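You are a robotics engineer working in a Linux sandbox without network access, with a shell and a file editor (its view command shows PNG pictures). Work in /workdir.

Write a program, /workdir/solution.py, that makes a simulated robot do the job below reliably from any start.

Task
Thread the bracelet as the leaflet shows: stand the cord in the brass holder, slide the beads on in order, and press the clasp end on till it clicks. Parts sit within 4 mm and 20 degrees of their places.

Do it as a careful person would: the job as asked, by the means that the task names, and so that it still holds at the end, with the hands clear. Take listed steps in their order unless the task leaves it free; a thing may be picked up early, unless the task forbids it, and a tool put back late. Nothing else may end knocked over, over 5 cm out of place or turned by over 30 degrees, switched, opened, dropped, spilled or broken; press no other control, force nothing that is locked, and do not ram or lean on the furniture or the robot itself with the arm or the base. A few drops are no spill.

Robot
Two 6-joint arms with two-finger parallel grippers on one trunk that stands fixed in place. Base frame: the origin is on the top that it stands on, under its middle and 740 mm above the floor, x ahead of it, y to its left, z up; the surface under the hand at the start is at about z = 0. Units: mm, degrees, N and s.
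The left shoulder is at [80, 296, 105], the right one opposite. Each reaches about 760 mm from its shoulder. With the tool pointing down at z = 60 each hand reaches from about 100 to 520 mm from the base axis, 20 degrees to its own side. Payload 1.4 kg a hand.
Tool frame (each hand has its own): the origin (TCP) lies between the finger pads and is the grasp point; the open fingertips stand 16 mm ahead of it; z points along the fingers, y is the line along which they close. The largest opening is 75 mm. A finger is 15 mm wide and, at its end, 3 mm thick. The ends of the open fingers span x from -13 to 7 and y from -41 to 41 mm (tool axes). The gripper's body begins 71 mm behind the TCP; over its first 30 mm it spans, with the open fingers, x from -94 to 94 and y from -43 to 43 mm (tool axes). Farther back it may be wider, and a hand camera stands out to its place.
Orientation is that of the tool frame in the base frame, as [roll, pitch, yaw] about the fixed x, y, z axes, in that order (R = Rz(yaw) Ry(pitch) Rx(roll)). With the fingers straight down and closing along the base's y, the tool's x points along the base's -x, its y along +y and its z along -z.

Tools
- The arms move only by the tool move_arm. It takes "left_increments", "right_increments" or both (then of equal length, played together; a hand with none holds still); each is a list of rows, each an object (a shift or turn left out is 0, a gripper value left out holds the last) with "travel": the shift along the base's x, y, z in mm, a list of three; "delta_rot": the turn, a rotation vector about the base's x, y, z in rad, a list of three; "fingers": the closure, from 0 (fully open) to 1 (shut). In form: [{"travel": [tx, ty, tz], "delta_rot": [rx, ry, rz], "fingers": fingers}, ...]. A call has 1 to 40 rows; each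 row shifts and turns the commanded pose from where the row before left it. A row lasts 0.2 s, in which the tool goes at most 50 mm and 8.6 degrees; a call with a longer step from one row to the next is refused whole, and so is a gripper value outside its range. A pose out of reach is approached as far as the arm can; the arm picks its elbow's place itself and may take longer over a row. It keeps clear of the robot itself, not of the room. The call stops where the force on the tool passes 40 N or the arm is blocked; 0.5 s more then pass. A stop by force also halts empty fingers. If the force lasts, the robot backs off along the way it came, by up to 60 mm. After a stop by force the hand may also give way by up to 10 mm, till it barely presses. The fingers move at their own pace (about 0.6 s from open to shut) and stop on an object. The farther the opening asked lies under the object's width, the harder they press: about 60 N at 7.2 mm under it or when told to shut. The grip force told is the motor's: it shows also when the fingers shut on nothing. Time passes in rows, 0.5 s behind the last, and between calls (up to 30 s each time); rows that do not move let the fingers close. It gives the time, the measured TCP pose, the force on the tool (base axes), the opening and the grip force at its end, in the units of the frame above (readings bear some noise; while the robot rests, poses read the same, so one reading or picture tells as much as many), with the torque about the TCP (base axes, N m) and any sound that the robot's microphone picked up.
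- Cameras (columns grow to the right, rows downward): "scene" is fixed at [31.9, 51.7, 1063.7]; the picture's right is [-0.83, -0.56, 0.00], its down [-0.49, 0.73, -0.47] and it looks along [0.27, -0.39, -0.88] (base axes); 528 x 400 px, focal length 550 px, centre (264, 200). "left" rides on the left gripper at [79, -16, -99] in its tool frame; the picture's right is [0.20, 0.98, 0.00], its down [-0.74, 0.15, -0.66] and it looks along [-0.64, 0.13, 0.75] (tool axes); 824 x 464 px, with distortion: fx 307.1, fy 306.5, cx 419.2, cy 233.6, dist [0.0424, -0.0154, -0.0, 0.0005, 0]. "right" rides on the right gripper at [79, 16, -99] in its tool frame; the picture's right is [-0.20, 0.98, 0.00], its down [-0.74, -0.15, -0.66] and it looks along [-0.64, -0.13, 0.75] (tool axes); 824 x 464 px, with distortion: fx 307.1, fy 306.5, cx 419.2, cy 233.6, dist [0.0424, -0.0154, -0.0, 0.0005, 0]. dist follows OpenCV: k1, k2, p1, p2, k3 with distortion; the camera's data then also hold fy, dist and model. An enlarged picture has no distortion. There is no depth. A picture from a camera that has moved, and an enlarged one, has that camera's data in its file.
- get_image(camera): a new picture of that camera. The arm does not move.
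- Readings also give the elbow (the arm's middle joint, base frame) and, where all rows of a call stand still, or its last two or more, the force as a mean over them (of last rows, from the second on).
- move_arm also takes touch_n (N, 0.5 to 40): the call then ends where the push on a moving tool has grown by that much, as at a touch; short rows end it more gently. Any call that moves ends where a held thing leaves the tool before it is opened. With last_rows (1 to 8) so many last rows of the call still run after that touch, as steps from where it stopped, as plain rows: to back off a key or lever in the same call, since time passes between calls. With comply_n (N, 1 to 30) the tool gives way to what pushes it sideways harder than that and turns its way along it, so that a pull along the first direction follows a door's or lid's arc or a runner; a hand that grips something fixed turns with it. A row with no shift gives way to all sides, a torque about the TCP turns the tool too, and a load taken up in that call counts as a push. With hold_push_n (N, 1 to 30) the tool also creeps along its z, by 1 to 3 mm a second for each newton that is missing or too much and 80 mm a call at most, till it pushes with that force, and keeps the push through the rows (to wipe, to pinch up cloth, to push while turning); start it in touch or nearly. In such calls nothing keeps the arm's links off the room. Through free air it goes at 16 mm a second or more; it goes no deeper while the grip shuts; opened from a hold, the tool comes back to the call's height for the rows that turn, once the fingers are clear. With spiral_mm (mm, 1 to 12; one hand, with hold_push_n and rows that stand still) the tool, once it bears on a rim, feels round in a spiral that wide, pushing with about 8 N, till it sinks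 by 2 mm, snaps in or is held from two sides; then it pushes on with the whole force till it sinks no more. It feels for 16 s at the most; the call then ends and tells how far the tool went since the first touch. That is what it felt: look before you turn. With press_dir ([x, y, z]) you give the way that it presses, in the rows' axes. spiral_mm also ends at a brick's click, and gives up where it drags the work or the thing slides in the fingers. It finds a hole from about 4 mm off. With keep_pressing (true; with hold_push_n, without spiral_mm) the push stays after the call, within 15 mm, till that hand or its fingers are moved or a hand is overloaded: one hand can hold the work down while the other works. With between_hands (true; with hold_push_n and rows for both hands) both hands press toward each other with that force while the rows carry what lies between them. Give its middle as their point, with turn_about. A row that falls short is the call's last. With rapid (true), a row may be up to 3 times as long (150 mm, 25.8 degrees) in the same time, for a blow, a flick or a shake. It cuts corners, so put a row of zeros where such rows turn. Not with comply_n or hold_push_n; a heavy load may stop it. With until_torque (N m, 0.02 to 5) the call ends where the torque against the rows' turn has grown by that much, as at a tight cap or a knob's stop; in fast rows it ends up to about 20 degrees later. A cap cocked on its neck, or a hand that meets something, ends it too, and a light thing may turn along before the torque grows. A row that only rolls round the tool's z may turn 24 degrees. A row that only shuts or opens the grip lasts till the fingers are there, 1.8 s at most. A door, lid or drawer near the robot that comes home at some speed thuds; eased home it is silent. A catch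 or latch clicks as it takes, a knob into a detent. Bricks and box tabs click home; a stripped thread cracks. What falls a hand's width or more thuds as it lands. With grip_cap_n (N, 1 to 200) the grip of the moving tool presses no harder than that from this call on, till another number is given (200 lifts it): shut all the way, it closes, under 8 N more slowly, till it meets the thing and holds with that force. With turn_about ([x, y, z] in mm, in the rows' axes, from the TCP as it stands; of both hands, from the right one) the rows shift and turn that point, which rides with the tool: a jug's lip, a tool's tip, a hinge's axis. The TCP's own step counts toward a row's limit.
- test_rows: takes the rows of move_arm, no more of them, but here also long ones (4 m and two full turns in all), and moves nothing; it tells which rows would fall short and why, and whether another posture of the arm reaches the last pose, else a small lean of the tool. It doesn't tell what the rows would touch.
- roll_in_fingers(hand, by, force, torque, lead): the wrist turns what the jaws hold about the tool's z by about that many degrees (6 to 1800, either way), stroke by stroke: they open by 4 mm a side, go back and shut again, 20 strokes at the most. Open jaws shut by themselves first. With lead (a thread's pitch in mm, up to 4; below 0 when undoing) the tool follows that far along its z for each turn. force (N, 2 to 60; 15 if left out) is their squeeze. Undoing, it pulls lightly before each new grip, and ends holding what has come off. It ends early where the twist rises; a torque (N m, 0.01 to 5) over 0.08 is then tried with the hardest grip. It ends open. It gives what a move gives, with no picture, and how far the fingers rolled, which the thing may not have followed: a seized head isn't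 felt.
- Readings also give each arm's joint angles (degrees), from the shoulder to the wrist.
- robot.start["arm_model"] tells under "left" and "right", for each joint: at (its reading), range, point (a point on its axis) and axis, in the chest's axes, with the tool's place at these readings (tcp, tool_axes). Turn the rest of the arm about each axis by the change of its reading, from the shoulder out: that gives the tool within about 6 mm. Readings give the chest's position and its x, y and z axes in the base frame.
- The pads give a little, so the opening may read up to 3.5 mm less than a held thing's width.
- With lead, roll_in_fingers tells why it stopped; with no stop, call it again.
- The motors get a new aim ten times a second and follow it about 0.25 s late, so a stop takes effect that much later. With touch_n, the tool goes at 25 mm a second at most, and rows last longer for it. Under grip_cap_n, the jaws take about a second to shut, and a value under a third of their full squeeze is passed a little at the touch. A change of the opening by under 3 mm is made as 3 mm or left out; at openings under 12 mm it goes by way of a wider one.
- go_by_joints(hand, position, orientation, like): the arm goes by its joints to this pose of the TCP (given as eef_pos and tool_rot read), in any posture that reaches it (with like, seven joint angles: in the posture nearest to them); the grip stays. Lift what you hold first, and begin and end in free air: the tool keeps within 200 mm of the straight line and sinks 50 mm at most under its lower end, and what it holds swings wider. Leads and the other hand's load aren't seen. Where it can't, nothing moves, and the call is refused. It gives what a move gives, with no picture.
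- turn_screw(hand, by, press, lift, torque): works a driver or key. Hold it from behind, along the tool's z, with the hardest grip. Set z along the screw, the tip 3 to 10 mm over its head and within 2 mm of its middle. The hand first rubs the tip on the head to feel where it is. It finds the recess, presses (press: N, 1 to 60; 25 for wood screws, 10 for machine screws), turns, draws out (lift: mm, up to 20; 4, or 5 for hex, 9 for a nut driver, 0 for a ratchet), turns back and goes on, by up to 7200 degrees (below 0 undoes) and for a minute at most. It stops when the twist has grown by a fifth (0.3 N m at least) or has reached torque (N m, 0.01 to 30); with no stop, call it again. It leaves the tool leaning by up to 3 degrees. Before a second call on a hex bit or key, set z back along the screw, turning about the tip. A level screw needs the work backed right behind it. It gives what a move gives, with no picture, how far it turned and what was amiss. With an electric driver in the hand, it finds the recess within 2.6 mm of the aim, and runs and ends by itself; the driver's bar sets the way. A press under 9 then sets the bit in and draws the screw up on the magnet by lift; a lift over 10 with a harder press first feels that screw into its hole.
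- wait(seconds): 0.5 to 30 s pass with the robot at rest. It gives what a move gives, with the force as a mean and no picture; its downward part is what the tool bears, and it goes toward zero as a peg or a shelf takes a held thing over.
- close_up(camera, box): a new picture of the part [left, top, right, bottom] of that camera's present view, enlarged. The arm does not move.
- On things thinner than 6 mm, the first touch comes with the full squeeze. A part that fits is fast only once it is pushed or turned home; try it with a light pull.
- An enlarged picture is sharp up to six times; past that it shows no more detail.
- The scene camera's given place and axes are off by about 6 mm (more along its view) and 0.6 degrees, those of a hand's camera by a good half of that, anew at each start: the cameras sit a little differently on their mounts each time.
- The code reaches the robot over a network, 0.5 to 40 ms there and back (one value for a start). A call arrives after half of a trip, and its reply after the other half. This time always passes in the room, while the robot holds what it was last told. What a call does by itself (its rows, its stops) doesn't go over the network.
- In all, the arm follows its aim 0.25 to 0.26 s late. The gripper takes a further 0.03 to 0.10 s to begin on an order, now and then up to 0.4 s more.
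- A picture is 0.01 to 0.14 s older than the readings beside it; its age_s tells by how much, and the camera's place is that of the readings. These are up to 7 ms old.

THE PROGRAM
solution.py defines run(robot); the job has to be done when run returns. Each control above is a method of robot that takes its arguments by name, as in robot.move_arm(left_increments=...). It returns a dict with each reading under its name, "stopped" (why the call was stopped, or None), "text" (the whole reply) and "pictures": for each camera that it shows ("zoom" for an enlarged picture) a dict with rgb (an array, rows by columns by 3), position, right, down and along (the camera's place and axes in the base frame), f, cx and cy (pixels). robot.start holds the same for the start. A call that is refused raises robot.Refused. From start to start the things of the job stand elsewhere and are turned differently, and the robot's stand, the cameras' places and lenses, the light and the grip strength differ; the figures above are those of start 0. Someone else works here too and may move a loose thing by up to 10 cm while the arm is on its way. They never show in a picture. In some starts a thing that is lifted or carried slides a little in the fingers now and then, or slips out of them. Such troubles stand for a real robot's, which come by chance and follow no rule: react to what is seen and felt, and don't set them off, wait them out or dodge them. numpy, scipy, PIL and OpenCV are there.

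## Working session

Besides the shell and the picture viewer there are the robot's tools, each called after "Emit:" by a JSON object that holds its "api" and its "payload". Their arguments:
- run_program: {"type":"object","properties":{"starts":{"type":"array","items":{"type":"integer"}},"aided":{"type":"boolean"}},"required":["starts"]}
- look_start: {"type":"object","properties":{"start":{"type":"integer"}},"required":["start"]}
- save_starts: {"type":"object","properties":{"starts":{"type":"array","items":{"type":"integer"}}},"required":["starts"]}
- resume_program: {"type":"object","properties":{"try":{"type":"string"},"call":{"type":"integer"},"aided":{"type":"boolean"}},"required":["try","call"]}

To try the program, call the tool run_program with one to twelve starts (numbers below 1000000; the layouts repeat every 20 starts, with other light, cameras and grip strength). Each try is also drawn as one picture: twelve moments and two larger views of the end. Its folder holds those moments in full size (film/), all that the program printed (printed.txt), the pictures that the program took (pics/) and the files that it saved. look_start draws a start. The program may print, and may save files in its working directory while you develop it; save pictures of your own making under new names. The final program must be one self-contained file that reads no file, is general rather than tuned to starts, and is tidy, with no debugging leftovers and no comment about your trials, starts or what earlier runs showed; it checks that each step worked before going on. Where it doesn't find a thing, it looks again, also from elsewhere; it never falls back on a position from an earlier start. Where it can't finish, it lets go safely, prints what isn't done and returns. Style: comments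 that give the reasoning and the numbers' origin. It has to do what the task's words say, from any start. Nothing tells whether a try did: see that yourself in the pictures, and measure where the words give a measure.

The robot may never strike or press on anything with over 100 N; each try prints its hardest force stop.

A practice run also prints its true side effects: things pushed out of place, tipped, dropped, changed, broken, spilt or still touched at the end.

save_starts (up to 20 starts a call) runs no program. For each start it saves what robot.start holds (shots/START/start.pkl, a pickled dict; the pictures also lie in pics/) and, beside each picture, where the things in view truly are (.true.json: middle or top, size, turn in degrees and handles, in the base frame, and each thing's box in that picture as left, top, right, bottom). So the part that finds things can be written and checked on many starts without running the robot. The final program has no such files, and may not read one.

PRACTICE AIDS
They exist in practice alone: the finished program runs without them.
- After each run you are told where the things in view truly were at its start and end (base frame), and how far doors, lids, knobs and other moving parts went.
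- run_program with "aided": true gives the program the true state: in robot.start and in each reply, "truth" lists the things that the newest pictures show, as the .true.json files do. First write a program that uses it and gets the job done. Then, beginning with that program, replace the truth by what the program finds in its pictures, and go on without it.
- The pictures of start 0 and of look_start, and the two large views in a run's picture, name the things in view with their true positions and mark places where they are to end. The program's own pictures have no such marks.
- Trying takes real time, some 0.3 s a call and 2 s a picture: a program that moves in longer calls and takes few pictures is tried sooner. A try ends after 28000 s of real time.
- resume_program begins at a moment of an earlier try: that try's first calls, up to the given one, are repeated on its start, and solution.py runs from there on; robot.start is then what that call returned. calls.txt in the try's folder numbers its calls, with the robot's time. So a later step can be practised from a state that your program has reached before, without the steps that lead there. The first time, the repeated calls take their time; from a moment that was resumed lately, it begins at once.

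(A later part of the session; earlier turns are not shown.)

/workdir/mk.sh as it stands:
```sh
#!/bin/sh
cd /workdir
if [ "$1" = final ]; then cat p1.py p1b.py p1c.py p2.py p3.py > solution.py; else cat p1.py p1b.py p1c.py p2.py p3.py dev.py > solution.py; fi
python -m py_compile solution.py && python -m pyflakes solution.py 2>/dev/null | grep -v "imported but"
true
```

```bash
cd /workdir && ./mk.sh final && wc solution.py && sed -n 1,420p solution.py
```

```text
 1487  9843 75671 solution.py
"""Threads the slider bracelet with the right arm.

It surveys the bench, stands the cord in the brass holder and presses its foot home, slides the nine
beads on in the leaflet's order, puts the clasp end on the tip and presses it till it clicks.

The arm's readings are some millimetres and degrees off, while a bead has about a millimetre of play
on the cord. So each part is found by fitting its outline to the hand camera's picture, and a bead is
steered onto the cord while both show in the same picture. Each step is checked: a grip by the
fingers' width, a bead by how far the cord is still bare, a press by the sound of its snap.

Units are mm, degrees and N, in the base frame unless another is named.
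"""
import colorsys
import contextlib
import copy
import itertools
import re

import cv2
import numpy as np
from scipy.ndimage import gaussian_filter1d
from scipy.spatial.transform import Rotation

# Geometry and pictures

X, Y, Z = np.eye(3)


def turn(w):
    """The matrix of a rotation vector (rad)."""
    return cv2.Rodrigues(np.asarray(w, float))[0]


def turn_z(degrees):
    return turn(Z * np.radians(degrees))


def rotvec(R):
    return Rotation.from_matrix(R).as_rotvec()


def angle_between(R, S):
    return np.degrees(np.arccos(np.clip((np.trace(R @ S.T) - 1) / 2, -1, 1)))


def unit(v):
    return v / (np.linalg.norm(v, axis=-1, keepdims=True) + 1e-12)


def bearing(v):
    return np.degrees(np.arctan2(v[1], v[0]))


def aligned(R, direction):
    """R, turned so that whichever of its axes is nearest to the direction lies along it."""
    parts = direction @ R
    axis = abs(parts).argmax()
    return turn(np.cross(R[:, axis], direction * np.sign(parts[axis]))) @ R


class Pose:
    """A rigid placement; a @ b composes two, a(points) moves points."""

    def __init__(self, p=(0, 0, 0), R=np.eye(3)):
        self.p, self.R = np.array(p, float), np.array(R, float)

    def __call__(self, points):
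        return np.asarray(points, float) @ self.R.T + self.p

    def __matmul__(self, other):
        return Pose(self(other.p), self.R @ other.R)

    def inv(self):
        return Pose(-self.p @ self.R, self.R.T)

    def moved(self, shift=0, spin=(0, 0, 0)):
        return Pose(self.p + shift, turn(spin) @ self.R)


def oval(a, b, z, power=3.0, count=72):
    """A superellipse with half axes a and b at height z."""
    t = (np.arange(count) + 0.5) * 2 * np.pi / count
    c, s = np.cos(t), np.sin(t)
    r = (abs(c) ** power + abs(s) ** power) ** (-1 / power)
    return np.stack([a * r * c, b * r * s, np.full(count, z)], 1)


def around(loop, step):
    """Evenly spaced points on a closed polygon, with its direction at each."""
    edge = np.roll(loop, -1, 0) - loop
    ends = np.cumsum(np.linalg.norm(edge, axis=1))
    at = np.arange(step / 2, ends[-1], step)
    i = np.searchsorted(ends, at)
    along = unit(edge[i])
    return loop[i] + edge[i] - along * (ends[i] - at)[:, None], along


class Solid:
    """A convex body, known by its silhouette and by the rims drawn on its two end faces."""

    def __init__(self, skin, top=(), bottom=(), step=0.5):
        self.skin, self.step = np.vstack(skin), step
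        self.rims = [(rim, 1) for rim in top] + [(rim, -1) for rim in bottom]

    def silhouette(self, eye):
        ahead = unit(self.skin.mean(0) - eye)
        side = unit(np.cross(ahead, np.eye(3)[np.argmin(abs(ahead))]))
        rays = (self.skin - eye) @ np.array([side, np.cross(ahead, side), ahead]).T
        flat = (1000 * rays[:, :2] / rays[:, 2:]).astype('f4')
        return self.skin[cv2.convexHull(flat, returnPoints=False)[:, 0]]

    def outline(self, eye):
        """Points and directions of the edges seen from eye (all in the body's frame)."""
        loops = [self.silhouette(eye)]
        loops += [rim for rim, side in self.rims if unit(eye - rim[0])[2] * side > 0.15]
        parts = [around(loop, self.step) for loop in loops]
        return np.vstack([p for p, _ in parts]), np.vstack([d for _, d in parts])


class View:
    """A picture, freed of distortion, and the pose of the camera that took it."""

    def __init__(self, picture):
        self.rgb, self.f = picture['rgb'], picture['f']
        self.centre = np.array([picture['cx'], picture['cy']])
        self.size = np.array(self.rgb.shape[1::-1])
        if picture.get('dist') is not None:
            cx, cy = self.centre - 0.5
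            lens = np.array([[self.f, 0, cx], [0, picture['fy'], cy], [0, 0, 1]])
            ideal = np.array([[self.f, 0, cx], [0, self.f, cy], [0, 0, 1]])
            maps = cv2.initUndistortRectifyMap(lens, np.array(picture['dist']), None, ideal,
                                               tuple(self.size), cv2.CV_32FC1)
            self.rgb = cv2.remap(self.rgb, *maps, cv2.INTER_CUBIC, borderMode=cv2.BORDER_REPLICATE)
        self.smooth = cv2.GaussianBlur(self.rgb.astype('f4'), (0, 0), 0.8)
        axes = np.array([picture['right'], picture['down'], picture['along']]).T
        self.pose = Pose(picture['position'], Rotation.from_matrix(axes).as_matrix())
        self.signed = False  # whether an edge counts only if it is brighter on the shape's side

    def within(self, frame):
        """The same view, with everything to be given in that frame."""
        view = copy.copy(self)
        view.pose = frame.inv() @ self.pose
        return view

    def woody(self, signed=False):
        """The same view with red less blue for its picture: wood and brass alone stand out."""
        view = copy.copy(self)
        view.signed = signed
        red, blue = self.smooth[..., :1], self.smooth[..., 2:]
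        view.smooth = (250 * (red - blue) / (red + blue + 40)).repeat(3, 2)
        return view

    def overhead(self, centre, half, grain):
        """The view as if its camera were turned straight down: a level shift then only shifts
        the picture. It covers half (mm) to each side of centre, at grain mm a pixel."""
        view = copy.copy(self)
        view.pose = Pose(self.pose.p, np.diag([1, -1, -1]))
        view.f, view.size = (self.pose.p - centre)[2] / grain, np.full(2, int(2 * half / grain))
        view.centre = view.size / 2 + (self.pose.p - centre)[:2] * [1, -1] / grain
        steps = (np.arange(view.size[0]) + 0.5 - view.size[0] / 2) * grain
        uv = self.project(centre + steps[None, :, None] * X - steps[:, None, None] * Y)
        blur = 0.4 * grain * self.scale(centre)
        view.smooth = self.sample(uv, cv2.GaussianBlur(self.smooth, (0, 0), min(blur, 3)))
        view.smooth[~self.shows(uv, 1)] = np.nan
        return view

    def project(self, points):
        d = self.pose.inv()(points)
        return self.centre + self.f * d[..., :2] / np.maximum(d[..., 2:], 1)

    def shows(self, uv, margin=4):
        return ((uv > margin) & (uv < self.size - margin)).all(-1)

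    def scale(self, point):
        """Pixels per millimetre at that point."""
        return self.f / max(self.pose.inv()(point)[2], 1)

    def sample(self, uv, image=None):
        uv = (uv - 0.5).astype('f4')
        return cv2.remap(self.smooth if image is None else image, uv[..., 0], uv[..., 1],
                         cv2.INTER_LINEAR, borderMode=cv2.BORDER_REPLICATE)

    def outline(self, shape, pose, keep=None):
        """The shape's edges in this picture: points in space, pixels and pixel normals."""
        points, along = shape.outline(pose.inv()(self.pose.p))
        points, along = pose(points), along @ pose.R.T
        uv = self.project(points)
        tangent = unit(self.project(points + 0.05 * along) - uv)
        ok = self.shows(uv) & (True if keep is None else keep(points))
        return points[ok], uv[ok], tangent[ok, ::-1] * [-1, 1]

    def edges(self, uv, normal, reach):
        """Along each normal: how far off the likeliest edge lies (pixels), and how clear it is."""
        t = np.arange(-np.ceil(reach) - 1.5, np.ceil(reach) + 1.6, 0.5)
        line = uv[:, None] + t[:, None] * normal[:, None]
        tangent = normal[:, None, ::-1] * [-1, 1]
        profile = sum(self.sample(line + k * tangent) for k in (-2, 0, 2)) / 3
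        slope = np.linalg.norm((profile[:, 2:] - profile[:, :-2]).clip(0 if self.signed else -np.inf), axis=2)
        before, mid, after, t = slope[:, :-2], slope[:, 1:-1], slope[:, 2:], t[2:-2]
        # Clear edges count alike, however bright: a glint must not outbid the true rim.
        clear = mid / (mid + 8) * (mid >= after) * (mid > before) * (mid > 2)
        pick = np.arange(len(uv)), (clear * np.exp(-0.5 * (t / reach) ** 2)).argmax(1)
        a, b, c = before[pick], mid[pick], after[pick]
        return t[pick[1]] + 0.25 * (a - c) / np.minimum(a - 2 * b + c, -1e-6), clear[pick]

    def fit(self, shape, pose, shift, spin, reaches, keep=None, prior=None):
        """Draws the pose onto the edges; returns it and the share of the outline found.

        shift (mm) and spin (degrees) tell how far, along and about the base axes, the truth
        may lie from the prior pose."""
        prior = prior or pose
        trust = np.diag(1 / np.r_[np.ones(3) * shift, np.radians(np.ones(3) * spin)] ** 2)
        share = 0
        for reach in reaches:
            points, uv, normal = self.outline(shape, pose, keep)
            if len(uv) < 12:
                return pose, 0
            miss, clear = self.edges(uv, normal, reach)
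            d = self.pose.inv()(points)
            slant = -(normal * d[:, :2]).sum(1) / d[:, 2]
            pull = (np.c_[normal, slant] * self.f / d[:, 2:]) @ self.pose.R.T
            J = np.c_[pull, np.cross(points - pose.p, pull)]
            drift = np.r_[pose.p - prior.p, rotvec(pose.R @ prior.R.T)]
            noise, step = max(0.6, reach / 4), np.zeros(6)
            for _ in range(6):
                # Neighbouring edge points err alike, so a whole outline counts as 40 readings.
                weight = 40 / len(uv) * clear / (noise ** 2 + (miss - J @ step) ** 2)
                step = np.linalg.solve(J.T * weight @ J + trust, J.T * weight @ miss - trust @ drift)
            pose = pose.moved(step[:3], step[3:])
            share = np.mean((abs(miss - J @ step) < 1) * np.minimum(2 * clear, 1))
        return pose, share

    def match(self, shape, pose, shift, spin, grain, keep=None, reaches=(6, 4, 3, 2)):
        """Fits from coarse (grain mm a pixel) to fine; the share is that of the coarse fit."""
        rough, share = self.coarse(pose.p, grain).fit(shape, pose, shift, spin, reaches, keep)
        return self.fit(shape, rough, shift, spin, (3, 2, 2), keep, pose)[0], share

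    def colour(self, shape, pose, white):
        """Hue (degrees) and saturation of what lies inside the shape's silhouette."""
        uv = self.project(pose(0.85 * shape.silhouette(pose.inv()(self.pose.p))))
        mask = cv2.fillConvexPoly(np.zeros(self.smooth.shape[:2], 'u1'), uv.astype('i4'), 1)
        hue, saturation, _ = colorsys.rgb_to_hsv(*(cv2.mean(self.smooth, mask)[:3] / white + 1e-3))
        return 360 * hue, saturation

    def search(self, shape, poses, reach, keep=None, textured=False):
        """Slides each pose up to reach (mm) across the picture; returns (score, pose), best first.

        Only the direction of edges is compared, so that colour, light and reflections matter
        little. For a textured thing it also counts that there are edges of any kind inside the
        outline and none just outside it, which tells a shiny bead from its shadow."""
        def direction(x, y):
            # A doubled angle is the same for an edge and its reverse.
            return (x * np.hypot(x, y), y * np.hypot(x, y)) if self.signed else (x * x - y * y, 2 * x * y)

        gx, gy = (cv2.Sobel(self.smooth, -1, *d, scale=1 / 8) for d in ((1, 0), (0, 1)))
        energy, scale = (gx * gx + gy * gy).sum(2), self.scale(poses[0].p)
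        field = [part.sum(2) / (energy + 30) for part in direction(gx, gy)] + [energy / (energy + 100)]
        r, rim = int(reach * scale) + 1, int(3 * scale) + 1
        field = cv2.copyMakeBorder(np.nan_to_num(np.dstack(field)), *[r + rim] * 4, cv2.BORDER_CONSTANT)
        found = []
        for pose in poses:
            _, uv, normal = self.outline(shape, pose, keep)
            if len(uv) < 12:
                continue
            cells = uv.astype('i4') + r + rim
            low, high = cells.min(0) - rim, cells.max(0) + 1 + rim
            stamp = np.zeros((*(high - low)[::-1], 3), 'f4')
            np.add.at(stamp[..., :2], tuple((cells - low).T[::-1]), np.transpose(direction(*normal.T)) / len(uv))
            if textured:
                outside = cv2.fillConvexPoly(np.ones(stamp.shape[:2], 'u1'), cv2.convexHull(cells - low), 0)
                gap = cv2.distanceTransform(outside, cv2.DIST_L2, 3) / scale
                inner, outer = gap == 0, (gap > 1) & (gap < 3)
                stamp[..., 2] = 0.7 * (inner / inner.sum() - outer / outer.sum())
            window = field[low[1] - r:high[1] + r, low[0] - r:high[0] + r]
            _, score, _, at = cv2.minMaxLoc(cv2.matchTemplate(window, stamp, cv2.TM_CCORR))
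            shift = self.pose.R[:, :2] @ (np.array(at) - r) / self.scale(pose.p)
            found.append((score, pose.moved(shift)))
        return sorted(found, key=lambda f: -f[0])

    def coarse(self, point, grain):
        """The view shrunk to grain mm a pixel at that point."""
        view, k = copy.copy(self), min(1, 1 / (grain * self.scale(point)))
        view.smooth = cv2.resize(self.smooth, None, fx=k, fy=k, interpolation=cv2.INTER_AREA)
        view.f, view.centre, view.size = self.f * k, self.centre * k, np.array(view.smooth.shape[1::-1])
        return view


# The parts. All sizes are their own (mm), as measured with this robot's camera.

def barrel(a, b, height, taper, power, crease=True, cap=None):
    """A bead about its middle, long axis along x: its wall draws in by taper toward both ends."""
    skin = [oval(a - taper * abs(z) ** power, b - taper * abs(z) ** power, z * height / 2)
            for z in np.sin(np.linspace(-np.pi / 2, np.pi / 2, 15))]
    bottom, top = [[oval(*HOLE, z)] + [oval(a - taper, b - taper, z)] * crease
                   for z in (-height / 2, height / 2)]
    solid = Solid(skin, [oval(cap, cap, height / 2, 2)] if cap else top, bottom)
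    solid.half = np.array([a, b, height / 2])
    return solid


HOLE = 5.9, 3.97
CERAMIC, METAL = barrel(8.95, 7.12, 12.92, 1.19, 4.1), barrel(8.02, 6.1, 10.9, 0.8, 2.2)
# Each kind's shape, hue (degrees; None for silver) and range of saturation. The blue and the
# copper bead are spares, which the fingers only have to miss.
KINDS = {
    'spacer': (barrel(7.47, 5.55, 8.93, 0.4, 8.7, crease=False), None, (0, 0.2)),
    'teal': (CERAMIC, 181, (0.35, 1)),
    'red': (CERAMIC, 359, (0.35, 1)),
    'blue': (CERAMIC, 231, (0.35, 1)),
    'gold': (METAL, 41, (0.52, 1)),
    'copper': (METAL, 19, (0.52, 1)),
    'crystal': (barrel(7.6, 5.67, 19.9, 0.38, 29), 40, (0.14, 0.5)),
    'clasp': (barrel(7.47, 5.52, 16.0, 0.53, 30, crease=False, cap=3.27), None, (0, 0.2)),
}
# The leaflet's order, from the holder up.
ORDER = 'spacer', 'teal', 'gold', 'red', 'crystal', 'red', 'gold', 'teal', 'spacer', 'clasp'


def slab(half_x, half_y, low, high, radius, crease=False, step=2.5):
    """A box with rounded edges; with crease, the rim of its top shows all round."""
    ball = np.vstack([oval(np.cos(t), np.cos(t), np.sin(t), 2, 16)
                      for t in np.linspace(-1.5, 1.5, 7)]) * radius
    square = np.array([(1, 1, 0), (-1, 1, 0), (-1, -1, 0), (1, -1, 0)])
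    inner = square * [half_x - radius, half_y - radius, 0]
    skin = [corner + z * Z + ball for corner in inner for z in (low + radius, high - radius)]
    rim = inner + 0.7 * radius * square + (high - 0.3 * radius) * Z
    return Solid(skin, [rim] * crease, step=step)


class Group:
    """Several shapes in one frame."""

    def __init__(self, *parts):
        self.parts = parts

    def outline(self, eye):
        return tuple(map(np.vstack, zip(*[part.outline(eye) for part in self.parts])))


class Felt:
    """The felt of a tray, as far as it shows: up to a wall's foot, or up to the rim that hides it."""

    def outline(self, eye):
        half, points, along = (71.3, 52.4), [], []
        for axis, out in ((0, X), (0, -X), (1, Y), (1, -Y)):
            edge, run = half[axis] * out + 4 * Z, np.cross(Z, out)
            if eye @ out > half[axis]:
                edge = edge + 0.35 * out + 8.7 * Z
            steps = np.arange(8 - half[1 - axis], half[1 - axis] - 8, 2.5)
            points += [edge + s * run for s in steps]
            along += [run] * len(steps)
        return np.array(points), np.array(along)


TRAY = Group(slab(78, 59.1, 2, 13.9, 2.55), Felt())
HOLDER = Group(slab(55, 35, 0, 8, 1.7), slab(20, 17, 7.5, 30, 0.5, crease=True, step=1.5))
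BLOCK = slab(30, 30, 0, 22, 1.0)
# The cord is stiff: an oval shaft with a chamfered tip, on a silver foot.
CORD_LENGTH, CORD_WIDTH, FOOT_HEIGHT = 195, 10, 20
FOOT = Solid([oval(7.5 - inset, 5.5 - inset, z) for inset, z in ((0.6, 0), (0, 1), (0, 19), (0.6, 20))])
SHAFT = Solid([oval(4.98, 2.9, z, 3.3) for z in (FOOT_HEIGHT, CORD_LENGTH)], step=1)
CORD = Group(FOOT, SHAFT)
TIP = Solid([oval(4.98, 2.9, -60, 3.3), oval(4.98, 2.9, -1.13, 3.3), oval(4.03, 2.07, 0, 3.3)],
            top=[oval(4.03, 2.07, 0, 3.3)], step=0.3)
CORD_GRIP = np.array([0, 0, 9])  # where the shaft crosses the pads (tool axes)
# Heights over the bench: the floors of the block's and the holder's sockets, the holder's top.
BLOCK_FLOOR, HOLDER_FLOOR, HOLDER_TOP = 6, 14, 30
# A bead may rest upright, on its wide side, on its narrow side or, if it has a top, upside down.
RESTS = np.eye(3), turn(X * np.pi / 2), turn(Y * np.pi / 2), turn(X * np.pi)
# The cord's tip is in reach only with the tool leaning 25 degrees or more, so beads are taken at 28.
LEAN = 28
# Leaning farther back or forward, the gripper's body or its camera would come down on a tray.
LEANS = -35, 37
# A bead in full view has a merit of about 2; corners and shadows come to 1.4 or so.
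LEAST_MERIT = 1.45


# The arm

class GiveUp(Exception):
    """The job cannot go on; the text tells why."""


class Slipped(Exception):
    """What the fingers held has left them."""


def axes_for(heading, lean):
    """Tool axes: fingers down, leaning toward heading (degrees), closing across it."""
    return turn_z(heading) @ turn(-Y * np.radians(lean)) @ np.diag([-1, 1, -1])


def polar(azimuth, radius):
    return radius * turn_z(azimuth) @ X


def row_between(a, b):
    return {'travel': (b.p - a.p).tolist(), 'delta_rot': rotvec(b.R @ a.R.T).tolist()}


class Kinematics:
    """The right arm, from the model that the robot gives of itself."""

    MOVING = [0, 1, 3, 4, 5, 6]  # the third of the seven listed joints is a dummy
    STIFFNESS = np.array([80, 80, 80, 10, 10, 10])  # N m/rad, from how each yields to a load

    def __init__(self, start):
        model = start['arm_model']['right']
        chest = Pose(start['chest position'], np.transpose(start['chest axes']))
        self.at, self.range, points, axes = (np.array(model[key])[self.MOVING]
                                             for key in ('at', 'range', 'point', 'axis'))
        self.points, self.axes = chest(points), unit(axes @ chest.R.T)
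        self.tool = chest @ Pose(model['tcp'], Rotation.from_matrix(np.transpose(model['tool_axes'])).as_matrix())
        self.base = self.points[0] * [1, 1, 0]

    def forward(self, joints):
        """The tool's pose, and each joint's point and axis."""
        link, points, axes = Pose(), [], []
        for point, axis, angle in zip(self.points, self.axes, np.radians(joints - self.at)):
            points.append(link(point))
```

```bash
cd /workdir && sed -n 420,900p solution.py
```

```text
            points.append(link(point))
            axes.append(link.R @ axis)
            R = turn(axis * angle)
            link = link @ Pose(point - R @ point, R)
        return link @ self.tool, np.array(points), np.array(axes)

    def solve(self, pose, spare):
        """Joint angles, elbow up and spare degrees short of every limit; None if there are none."""
        azimuth = bearing(pose.p - self.base)
        joints = np.array([azimuth, 10, 90, 60, 90, (azimuth - bearing(pose.R[:, 1]) + 270) % 360 - 180])
        for _ in range(50):
            tool, points, axes = self.forward(joints)
            error = np.r_[pose.p - tool.p, 200 * rotvec(pose.R @ tool.R.T)]
            if abs(error).max() < 0.05:
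                room = np.minimum(joints - self.range[:, 0], self.range[:, 1] - joints)
                return joints if room.min() >= spare else None
            J = np.vstack([np.cross(axes, tool.p - points).T, 200 * axes.T])
            step = np.degrees(np.linalg.solve(J.T @ J + 25 * np.eye(6), J.T @ error))
            joints = joints + step * min(1, 20 / abs(step).max())
        return None


class Hand:
    """The right hand and its camera.

    The motors' readings are some degrees off the truth. Hence poses are kept in a frame that is
    levelled anew at each place (see level), and whatever must be exact is measured in the same
    picture, or the same posture, as the thing it has to meet."""

    # Boxes round the fingers, the body and the camera (tool axes, low and high corner).
    BOXES = np.array([[(-40, -40, -71), (10, 40, 16)], [(-94, -43, -110), (10, 43, -71)],
                      [(10, 0, -125), (103, 37, -88)]])
    # The arm is soft, about 1 mm a newton: trailing its aim by so many mm is a light touch, and
    # more than friction can account for.
    TOUCH = 7

    def __init__(self, robot):
        self.robot, self.model = robot, Kinematics(robot.start)
        self.tilt, self.rise = np.eye(3), 0.0
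        self.holding, self.heard = 0, ''  # the width of what is held; the sounds so far
        self.bench = None  # the holder's pose, which tells where wall, leaflet and loom are
        self.cord = None  # where the cord stands
        self.note(robot.start)
        self.given_mount = self.read.inv() @ View(robot.start['pictures']['right']).pose
        self.mount = self.given_mount

    def note(self, reply):
        self.read = Pose(reply['right_eef_pos'],
                         Rotation.from_euler('xyz', reply['right_tool_rot'], degrees=True).as_matrix())
        self.joints = np.array(reply['right_joint angles'])[Kinematics.MOVING]
        self.width = reply['right_width']
        self.heard += str(reply.get('heard', ''))

    def levelled(self, read):
        return Pose(read.p + self.rise * Z, self.tilt @ read.R)

    def as_read(self, pose):
        return Pose(pose.p - self.rise * Z, self.tilt.T @ pose.R)

    @property
    def pose(self):
        return self.levelled(self.read)

    def level(self, seen):
        """Corrects the frame by a thing known to stand flat on the bench; returns its new pose."""
        upright = turn(np.cross(seen.R[:, 2], Z))
        place = self.pose.p + upright @ (seen.p - self.pose.p)
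        self.tilt, self.rise = upright @ self.tilt, self.rise - place[2]
        return Pose(place * [1, 1, 0], upright @ seen.R)

    def look(self, point=None, span=0):
        """A picture; with a point, enlarged so that span (mm) about it fills the height."""
        if point is None:
            picture = self.robot.get_image(camera='right')['pictures']['right']
        else:
            wide = self.robot.start['pictures']['right']
            size = np.array(wide['rgb'].shape[1::-1])
            x, y, depth = (self.pose @ self.mount).inv()(point)
            k = wide['f'] / max(depth, 1)
            half = size / 2 * np.clip(k * span / size[1], 1 / 6, 1)
            middle = np.clip([wide['cx'] + k * x, wide['cy'] + k * y], half, size - half)
            box = [int(round(edge)) for edge in (*(middle - half), *(middle + half))]
            picture = self.robot.close_up(camera='right', box=box)['pictures']['zoom']
        view = View(picture)
        self.read = view.pose @ self.given_mount.inv()
        view.pose = self.pose @ self.mount
        return view

    def send(self, rows, **options):
        """Plays the rows; returns whether they ran to their end."""
        for first in range(0, len(rows), 40):
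            reply = self.robot.move_arm(right_increments=rows[first:first + 40], **options)
            self.note(reply)
            if self.holding and reply['stopped']:
                self.note(self.robot.wait(seconds=1))
            if self.width < self.holding - 4:
                self.holding = 0
                raise Slipped('the part slipped from the fingers')
            if reply['stopped']:
                return False
        return True

    def move(self, shift, spin=np.zeros(3), pace=25):
        """A straight move from where the last one ended, at most pace mm and 6 degrees a row."""
        count = int(max(np.linalg.norm(shift) / pace, np.degrees(np.linalg.norm(spin)) / 6)) + 1
        row = {'travel': (shift / count).tolist(), 'delta_rot': (spin / count).tolist()}
        return self.send([row] * count + [{}])

    def go(self, goal, pace=25):
        """Goes straight to the goal; friction may leave it 2 or 3 mm short."""
        self.move(goal.p - self.pose.p, rotvec(goal.R @ self.pose.R.T), pace)

    def lift_clear(self):
        """Straight up, if need be, till the fingers are well over the tallest bead (24 mm, in its tray)."""
        self.move(max(0, 65 - self.pose.p[2]) * Z)

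    def creep(self, point, goal, within):
        """Brings a point of the tool down to the goal, and to within so many mm of it sideways.

        The joints stick for 1 to 3 mm and then jump, unless they are kept moving one way. So the
        hand sinks all along, the more slowly the farther it is off, and steers in small steps.
        Returns False if something stops it more than 4 mm short."""
        aim = self.pose.p
        for _ in range(30):
            error, lag = goal - self.pose(point), self.pose.p - aim
            off, left = np.hypot(*error[:2]), -error[2]
            if lag[2] > self.TOUCH or np.hypot(*lag[:2]) > self.TOUCH + 2:
                self.move(lag - 2 * unit(lag))
                return max(left, off) < 4
            if left < 0.6 and off < within:
                break
            sink = (np.clip(left / 3, 1, 4) if off < within + left / 6 else 0.3) * (left > 0.6)
            steer = error[:2] * min(0.8, (0.7 + off / 3) / (off + 1e-9))
            if not self.move(np.r_[steer, -sink]):
                return False
            aim = aim + np.r_[steer, -sink]
        return True

    def open(self, width):
        self.holding = 0
        self.send([{'fingers': 1 - width / 75}])

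    def close(self, force):
        self.send([{'fingers': 1}, {}], grip_cap_n=force)

    def lower(self, depth):
        """Goes down by depth (mm), or to a light touch, which is taken back; returns how far it got."""
        start, sunk, lag = self.pose.p[2], 0, 0
        while lag < self.TOUCH and sunk < depth - 1:
            step = np.clip(depth - sunk, 2, 3)
            self.move(-step * Z)
            lag, sunk = lag + step - (start - self.pose.p[2] - sunk), start - self.pose.p[2]
        if lag > 3:
            self.move((lag - 2) * Z)
        return sunk

    def push(self, point, forces, done):
        """Pushes straight down at a point of the tool with each force (N) in turn, until done().

        A plain downward aim would bend the soft wrist and shove the work sideways. So each joint
        is aimed off by just the angle that its share of the force will bend it back."""
        start, joints = self.read, self.joints
        _, points, axes = self.model.forward(joints)
        lever = np.cross(axes, start(point) - points)[:, 2] / 1000
        aim, aims = self.model.forward(joints)[0], []
        shift, spin = np.zeros(3), np.zeros(3)
        for force in forces:
            aims.append(aim)
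            aim = self.model.forward(joints - np.degrees(lever * force / Kinematics.STIFFNESS))[0]
            aim = aim.moved(shift, spin)
            if not self.send([row_between(aims[-1], aim), {}, {}]):
                return done()
            if done():
                break
            # What the model misses shows as a sideways or turning drift, and is fed back.
            drift = rotvec(start.R @ self.read.R.T)
            aside = (start(point) - self.read(point)) * [1, 1, 0] - np.cross(drift, self.read.R @ point)
            shift, spin = shift + 0.6 * aside, spin + 0.6 * drift
        back = [aim] + aims[::-1]
        self.send([row_between(a, b) for a, b in zip(back, back[1:])] + [{}])
        return done()

    def clearance(self, joints):
        """How far (mm) the arm stays from the standing cord and from what bounds the bench."""
        read, points, axes = self.model.forward(joints)
        tool, gap = self.levelled(read), np.inf
        # Balls round the elbow, the forearm and the wrist's motors.
        outward = axes[4] * np.sign(axes[4] @ (points[4] - points[5]))
        balls = np.array([points[2], (points[2] + points[3]) / 2, points[3], points[4] + 22 * outward, points[5]])
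        radii = np.array([55, 45, 45, 39, 39])
        if self.cord is not None:
            rod = self.cord * [1, 1, 0] + np.arange(20, 220, 10)[:, None] * Z
            local = tool.inv()(rod)[:, None]
            outside = np.maximum(0, np.maximum(self.BOXES[:, 0] - local, local - self.BOXES[:, 1]))
            gap = min(np.linalg.norm(outside, axis=2).min() - 8,
                      (np.linalg.norm(rod[:, None] - balls, axis=2) - radii).min() - 12)
        if self.bench is not None:
            corners = tool([c for box in self.BOXES for c in itertools.product(*box.T)])
            gap = min(gap, 2 * (corners[8:, 2].min() - 14))  # body and camera stay over the trays' walls
            for places, radius in ((corners, 0), (balls, radii)):
                # From the holder: the wall is 345 mm to the right, the loom's parts (135 high)
                # begin 350 mm to the left, the leaflet leans back from 145 mm behind.
                right, behind, up = self.bench.inv()(places).T
                bounds = [345 - right, np.maximum(350 + right, up - 135), 145 + 0.25 * up - behind]
                gap = min(gap, np.min(bounds - np.array(radius)))
        return gap

    def lookout(self, azimuth, radius=180, lean=5, height=170):
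        """A pose drawn in toward the arm's base, where it can swing past everything on the bench."""
        return self.levelled(Pose(self.model.base + polar(azimuth, radius) + height * Z, axes_for(azimuth, lean)))

    def posture(self, pose, spare=2):
        return self.model.solve(self.as_read(pose), spare)

    def room(self, *poses):
        """The least clearance (mm) at these poses; below zero if one is out of reach."""
        return min(-np.inf if joints is None else self.clearance(joints) for joints in map(self.posture, poses))

    def route(self, goal, then=()):
        """Rows of a clear way to the goal, from which the poses in then can be reached; or None."""
        if self.room(goal, *then) < 3:
            return None
        start, end = self.joints, self.posture(goal)
        wanted = min(25, self.clearance(start), self.clearance(end)) - 3
        floor = min(55, self.pose.p[2], goal.p[2]) - 5
        # Straight, or else drawn in toward the base at either end, or both, and no farther than need be.
        vias = [[]]
        for stand in [(230, LEAN, 90), (205, LEAN, 90)] * bool(self.holding) + [(230, 10), (180, 10)]:
            first, last = (self.posture(self.lookout(joints[0], *stand)) for joints in (start, end))
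            vias += [[last], [first], [first, last]]
        for margin, via in itertools.product((wanted, min(wanted, 10)), vias):
            stops = [start, *via, end]
            # Steps of 3.5 degrees at the shoulder and 6 at the wrist stay within a row's limits.
            path = [start] + [joints for a, b in zip(stops, stops[1:]) for joints in np.linspace(
                a, b, int(max(abs(b - a)[:3].max() / 3.5, abs(b - a)[3:].max() / 6)) + 2)[1:]]
            poses = [self.model.forward(joints)[0] for joints in path]
            if min(pose.p[2] for pose in poses) + self.rise < floor or min(map(self.clearance, path)) < margin:
                continue
            # Only the robot knows whether the hand would meet its own body.
            probe = poses[:-1:len(poses) // 25 + 2] + [poses[-1]] + [self.as_read(pose) for pose in then]
            verdict = self.robot.test_rows(right_increments=[row_between(*ab) for ab in zip(probe, probe[1:])])
            if 'every row is in reach' in verdict['text']:
                return self.rows_along(poses)
            short = re.search(r'row (\d+)', verdict['text'])
            if short and int(short[1]) >= len(probe) - 1 - len(then):
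                return None
        return None

    @staticmethod
    def rows_along(poses):
        rows = []
        for row in map(row_between, poses, poses[1:]):
            count = int(max(np.linalg.norm(row['travel']) / 45, np.linalg.norm(row['delta_rot']) / 0.14)) + 1
            rows += [{key: [x / count for x in value] for key, value in row.items()}] * count
        return rows + [{}]

    def travel(self, goal, then=()):
        """Goes to the goal by a clear way; returns False if there is none."""
        rows = self.route(goal, then)
        if rows is None:
            return False
        if not self.send(rows) or np.linalg.norm(self.pose.p - goal.p) > 25:
            raise GiveUp('the arm was stopped on its way')
        return True


# The job

def distinct(finds, apart):
    """The finds (merit, pose, ...), best first, less those that lie close to a better one."""
    kept = []
    for find in sorted(finds, key=lambda find: -find[0]):
        if all(np.linalg.norm(find[1].p - other[1].p) > apart for other in kept):
            kept.append(find)
    return kept


def flat_things(view, shape, swing):
    """Where on the bench a wooden shape may stand, turned up to swing degrees from crosswise.

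    Returns (merit, pose); a merit is 2 for an outline that is there in full and 1 for half of it."""
    wood = view.woody()
    top, rough = wood.overhead(np.array([320, -200, 10]), 480, 3), []
    for x, y in itertools.product((190, 330, 470), range(-500, 201, 140)):
        poses = [Pose((x, y, 0), turn_z(yaw - 90)) for yaw in range(-swing, swing + 1, 7)]
        rough += top.search(shape, poses, 75)[:1]
    found = []
    for score, pose in distinct(rough, 40)[:4]:
        pose, share = wood.fit(shape, pose, 8, 5, (8, 6, 4, 3, 2, 2))
        found.append((score + share, Pose(pose.p * [1, 1, 0], aligned(pose.R, Z))))
    return [find for find in found if find[0] > 1.15]


def locate(view, shape, guess, reach, swing):
    """The pose of a wooden shape within reach (mm) and swing (degrees) of the guess, or None.

    A part of the outline cannot tell how the shape is tilted; with no swing, only its place is sought."""
    # A tray's inner and outer edges lie 7 mm apart, and differ only in which side the wood is on.
    is_tray = shape is TRAY
    wood = view.woody(signed=is_tray)
    top = wood.overhead(guess.p + 10 * Z, 110 + reach, 2 if swing else 0.7)
    poses = [Pose(guess.p, turn_z(yaw) @ guess.R) for yaw in range(-swing, swing + 1, 4)]
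    for score, pose in top.search(shape, poses, reach)[:1]:
        if is_tray:
            pose = wood.coarse(pose.p, 1.5).fit(shape, pose, 10, 5, (16, 16, 12, 12, 8, 6))[0]
        pose, share = wood.match(shape, pose, *((10, 5) if swing else (3, 0.05)), 1)
        in_view = view.shows(view.project(pose(shape.outline(pose.inv()(view.pose.p))[0]))).mean()
        if (score > min(0.25, 0.45 * in_view) and share > (0.75 if is_tray else 0.6)
                and in_view > (0.55 if swing else 0.15) and pose.R[2, 2] > 0.985):
            # Grey edges are the sharper ones, except among a tray's many rims.
            return pose if is_tray else view.fit(shape, pose, 2.5, 2 if swing else 0.05, (3, 2, 2))[0]
    return None


def camera_error(views):
    """How far the camera sits from its given place, told by the open fingertips; None if the two
    disagree. The views and the result are in the tool's frame.

    The dark grey fingers keep their place while the background changes, so the lightest and
    warmest of several pictures shows them against bench or wood."""
    eye, rays = views[0].pose.p, []
    # The tip may be 13 mm off its place, and some of the finger under it has to show even then.
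    along, across = np.arange(13, -22, -0.05), np.arange(-13, 13, 0.05)
    for side in (-1, 1):
        tip = np.array([7, side * 39.2, 16])
        patch = tip + along[:, None, None] * unit(np.cross(Y, tip - eye)) + across[None, :, None] * Y
        glow = np.max([view.sample(view.project(patch)) @ (2, 0, -1) for view in views], 0)
        dark, light = np.percentile(glow, (3, 70))
        _, labels, stats, _ = cv2.connectedComponentsWithStats((glow <= 0.77 * dark + 0.23 * light).astype('u1'))
        finger = 1 + stats[1:, cv2.CC_STAT_AREA].argmax()
        row = stats[finger, cv2.CC_STAT_TOP]
        ray = patch[row, int(np.nonzero(labels[row + 18:row + 23] == finger)[1].mean())] - eye
        rays.append(ray / np.hypot(ray[0], ray[2]))
    distance = 78.4 / (rays[1][1] - rays[0][1])
    error = np.array([7, 0, 16]) - distance * (rays[0] + rays[1]) / 2 - eye
    return error if distance * np.hypot(*(rays[0] - rays[1])[::2]) < 1.1 and np.linalg.norm(error) < 18 else None


def extent(kind, R, direction):
    """A bead's size along a direction."""
    return 2 * abs(direction @ R) @ KINDS[kind][0].half


def named_like(kind, R, like):
    """Of the turns under which a bead looks the same, the one nearest to like. The clasp end has a top."""
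    flips = ((1, 1, 1), (-1, -1, 1), (1, -1, -1), (-1, 1, -1))[:2 if kind == 'clasp' else 4]
    return min((R * flip for flip in flips), key=lambda S: angle_between(S, like))


def capped_end_ahead(view, pose):
    """The pose of a clasp end that lies on its side, turned so that its groove, 2 to 5 mm from
    the open end, is where the picture shows it."""
    along = np.arange(-6, 6.1, 0.25)
    across = np.cross(pose.R[:, 2], Z) * np.array([-2, 0, 2])[:, None, None]
    back = pose(along[:, None] * Z) + across + extent('clasp', pose.R, Z) / 2 * Z
    slope = abs(np.diff(view.sample(view.project(back)).sum(2))).sum(0)
    return pose if slope[:16].sum() > slope[-16:].sum() else Pose(pose.p, turn_z(180) @ pose.R)


def bead_grip(kind, bead, heading, lean):
    """The tool's pose for a bead: the fingertips' near corner just behind and below its middle."""
    R = axes_for(heading, lean)
    below = min(extent(kind, bead.R, Z) / 2 - 1.5, 5.5)
    corner = bead.p - polar(heading, 2.5 + max(0, LEAN - lean) / 13) - below * Z
    lowest = min(0, (R @ [-11.7, 0, 0])[2])
    return Pose(corner - lowest * Z - R @ [7, 0, 16], R)


def pinched(kind, held):
    """The pads centre a bead and turn it square to themselves."""
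    for_threading = axes_for(0, LEAN).T @ turn_z(-90)
    return Pose(held.p * [1, 0, 1], named_like(kind, aligned(held.R, Y), for_threading))


def opening_for(kind, held):
    """The fingers' opening to come down round a bead: 5 mm to spare on each side."""
    return extent(kind, aligned(held.R, Y), Y) + 10


def finger_ends(opening):
    """Points (tool axes) on the last 12 mm of the open fingers."""
    sideways = [side * (opening / 2 + thickness) for side in (-1, 1) for thickness in (0, 3)]
    return list(itertools.product((-5, 1, 7), sideways, (4, 16)))


def upright_lean(held):
    """The tool's lean at which the held thing stands upright."""
    return np.degrees(np.arctan2(-held.R[0, 2], -held.R[2, 2]))


def fit_for_threading(held):
    """Whether the tool could bring the bead, held so, over the cord's tip."""
    return held.R[1, 0] < -0.9 and LEAN - 4 < upright_lean(held) < 45


def cord_grip(place, lean):
    """The lowest grip that keeps the gripper's body 12 mm or more over the cord's top."""
    R = axes_for(bearing(place.R[:, 1]), lean)
    return Pose(place.p + (146 - 0.8 * lean) * Z - R @ CORD_GRIP, R)


def hanging(foot):
    """The pose, in the tool's frame, of a cord that runs from that foot up through the pads."""
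    up = unit(CORD_GRIP - foot)
    across = unit(np.cross(up, -Y))
    return Pose(foot, np.array([np.cross(across, up), across, up]).T)


class Aim:
    """How far ahead of a hole (mm) to aim. One camera tells depth only to about a millimetre,
    but errs much alike from look to look; so each hit and each miss teaches something."""

    OFFSETS = np.arange(-4, 4.1, 0.2)

    def __init__(self, play, expected):
        self.play, self.belief = play, np.exp(-0.5 * ((self.OFFSETS - expected) / 1.3) ** 2)

    def chance(self, offset):
        return 0.03 + 0.9 / (1 + ((self.OFFSETS - offset) / self.play) ** 4)

    def best(self):
        return max(self.OFFSETS, key=lambda offset: self.belief @ self.chance(offset))

    def learn(self, offset, hit):
        self.belief *= self.chance(offset) if hit else 1 - self.chance(offset)
        if hit:
            # The next bead will sit a little differently in the fingers.
            self.belief = gaussian_filter1d(self.belief, 3)
        self.belief /= self.belief.sum()


class Job:
    def __init__(self, robot):
        self.hand = Hand(robot)
        self.white = np.ones(3)
        self.holder = self.block = self.tip = None
        self.trays, self.beads = [], []
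        self.loose = [*ORDER, 'blue', 'copper']  # the beads that are not on the cord
        self.last_seen = {}  # by kind: where a bead was before it went missing
        self.missed = set()  # the kinds that are looked for on their sides as well as upright
        self.refuted = []  # the places where a close look did not bear out a find
        self.stack = HOLDER_FLOOR + FOOT_HEIGHT  # where the next bead will come to rest
        self.load = None  # the kind of the bead last taken up, and its pose in the tool's frame
        self.tip_looks = 0
        # Against the light leaflet the dark cord looks a little thinner, and so farther, than it is.
        self.aim = Aim(1.3, -1.0)

    # Finding things

    def take_stock(self):
        self.survey()
        for tray in self.trays:
            self.scan(tray.p)

    def survey(self):
        """Swings round close to the base; finds holder, trays and block, and checks the camera."""
        hand, views, tips = self.hand, [], []
        hand.open(75)
        first = hand.joints[0]
        sweep = [(first,)] + [(azimuth,) for azimuth in (0, 35, 70) if abs(azimuth - first) > 15]
        # A finger may hide a thing from all of those places.
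        others = [(17, 200, 15), (52, 200, 15), (-15, 150, -5), (52, 150, -5)]
        for count, stand in enumerate(sweep + others, 1):
            if hand.travel(hand.lookout(*stand)):
                views.append(hand.look())
                if hand.mount is hand.given_mount:
                    tips.append(hand.look(hand.pose([7, 0, 16]), 65).within(hand.pose))
            if count >= len(sweep) and self.check_camera(views, tips) and self.read_layout(views):
                return
        if not self.read_layout(views):
            raise GiveUp('holder, cord and both trays were not all found')

    def check_camera(self, views, tips):
        """Learns the camera's colour cast and, once, its true place; returns whether that is known."""
        hand = self.hand
        if tips and hand.mount is hand.given_mount:
            # Most of what is seen is the grey bench.
            pixels = np.vstack([view.smooth[::4, ::4].reshape(-1, 3) for view in views])
            pixels = pixels[(pixels.sum(1) > 250) & (pixels.max(1) < 250)]
            self.white = np.median(pixels / pixels.mean(1, keepdims=True), 0)
            error = camera_error(tips)
```

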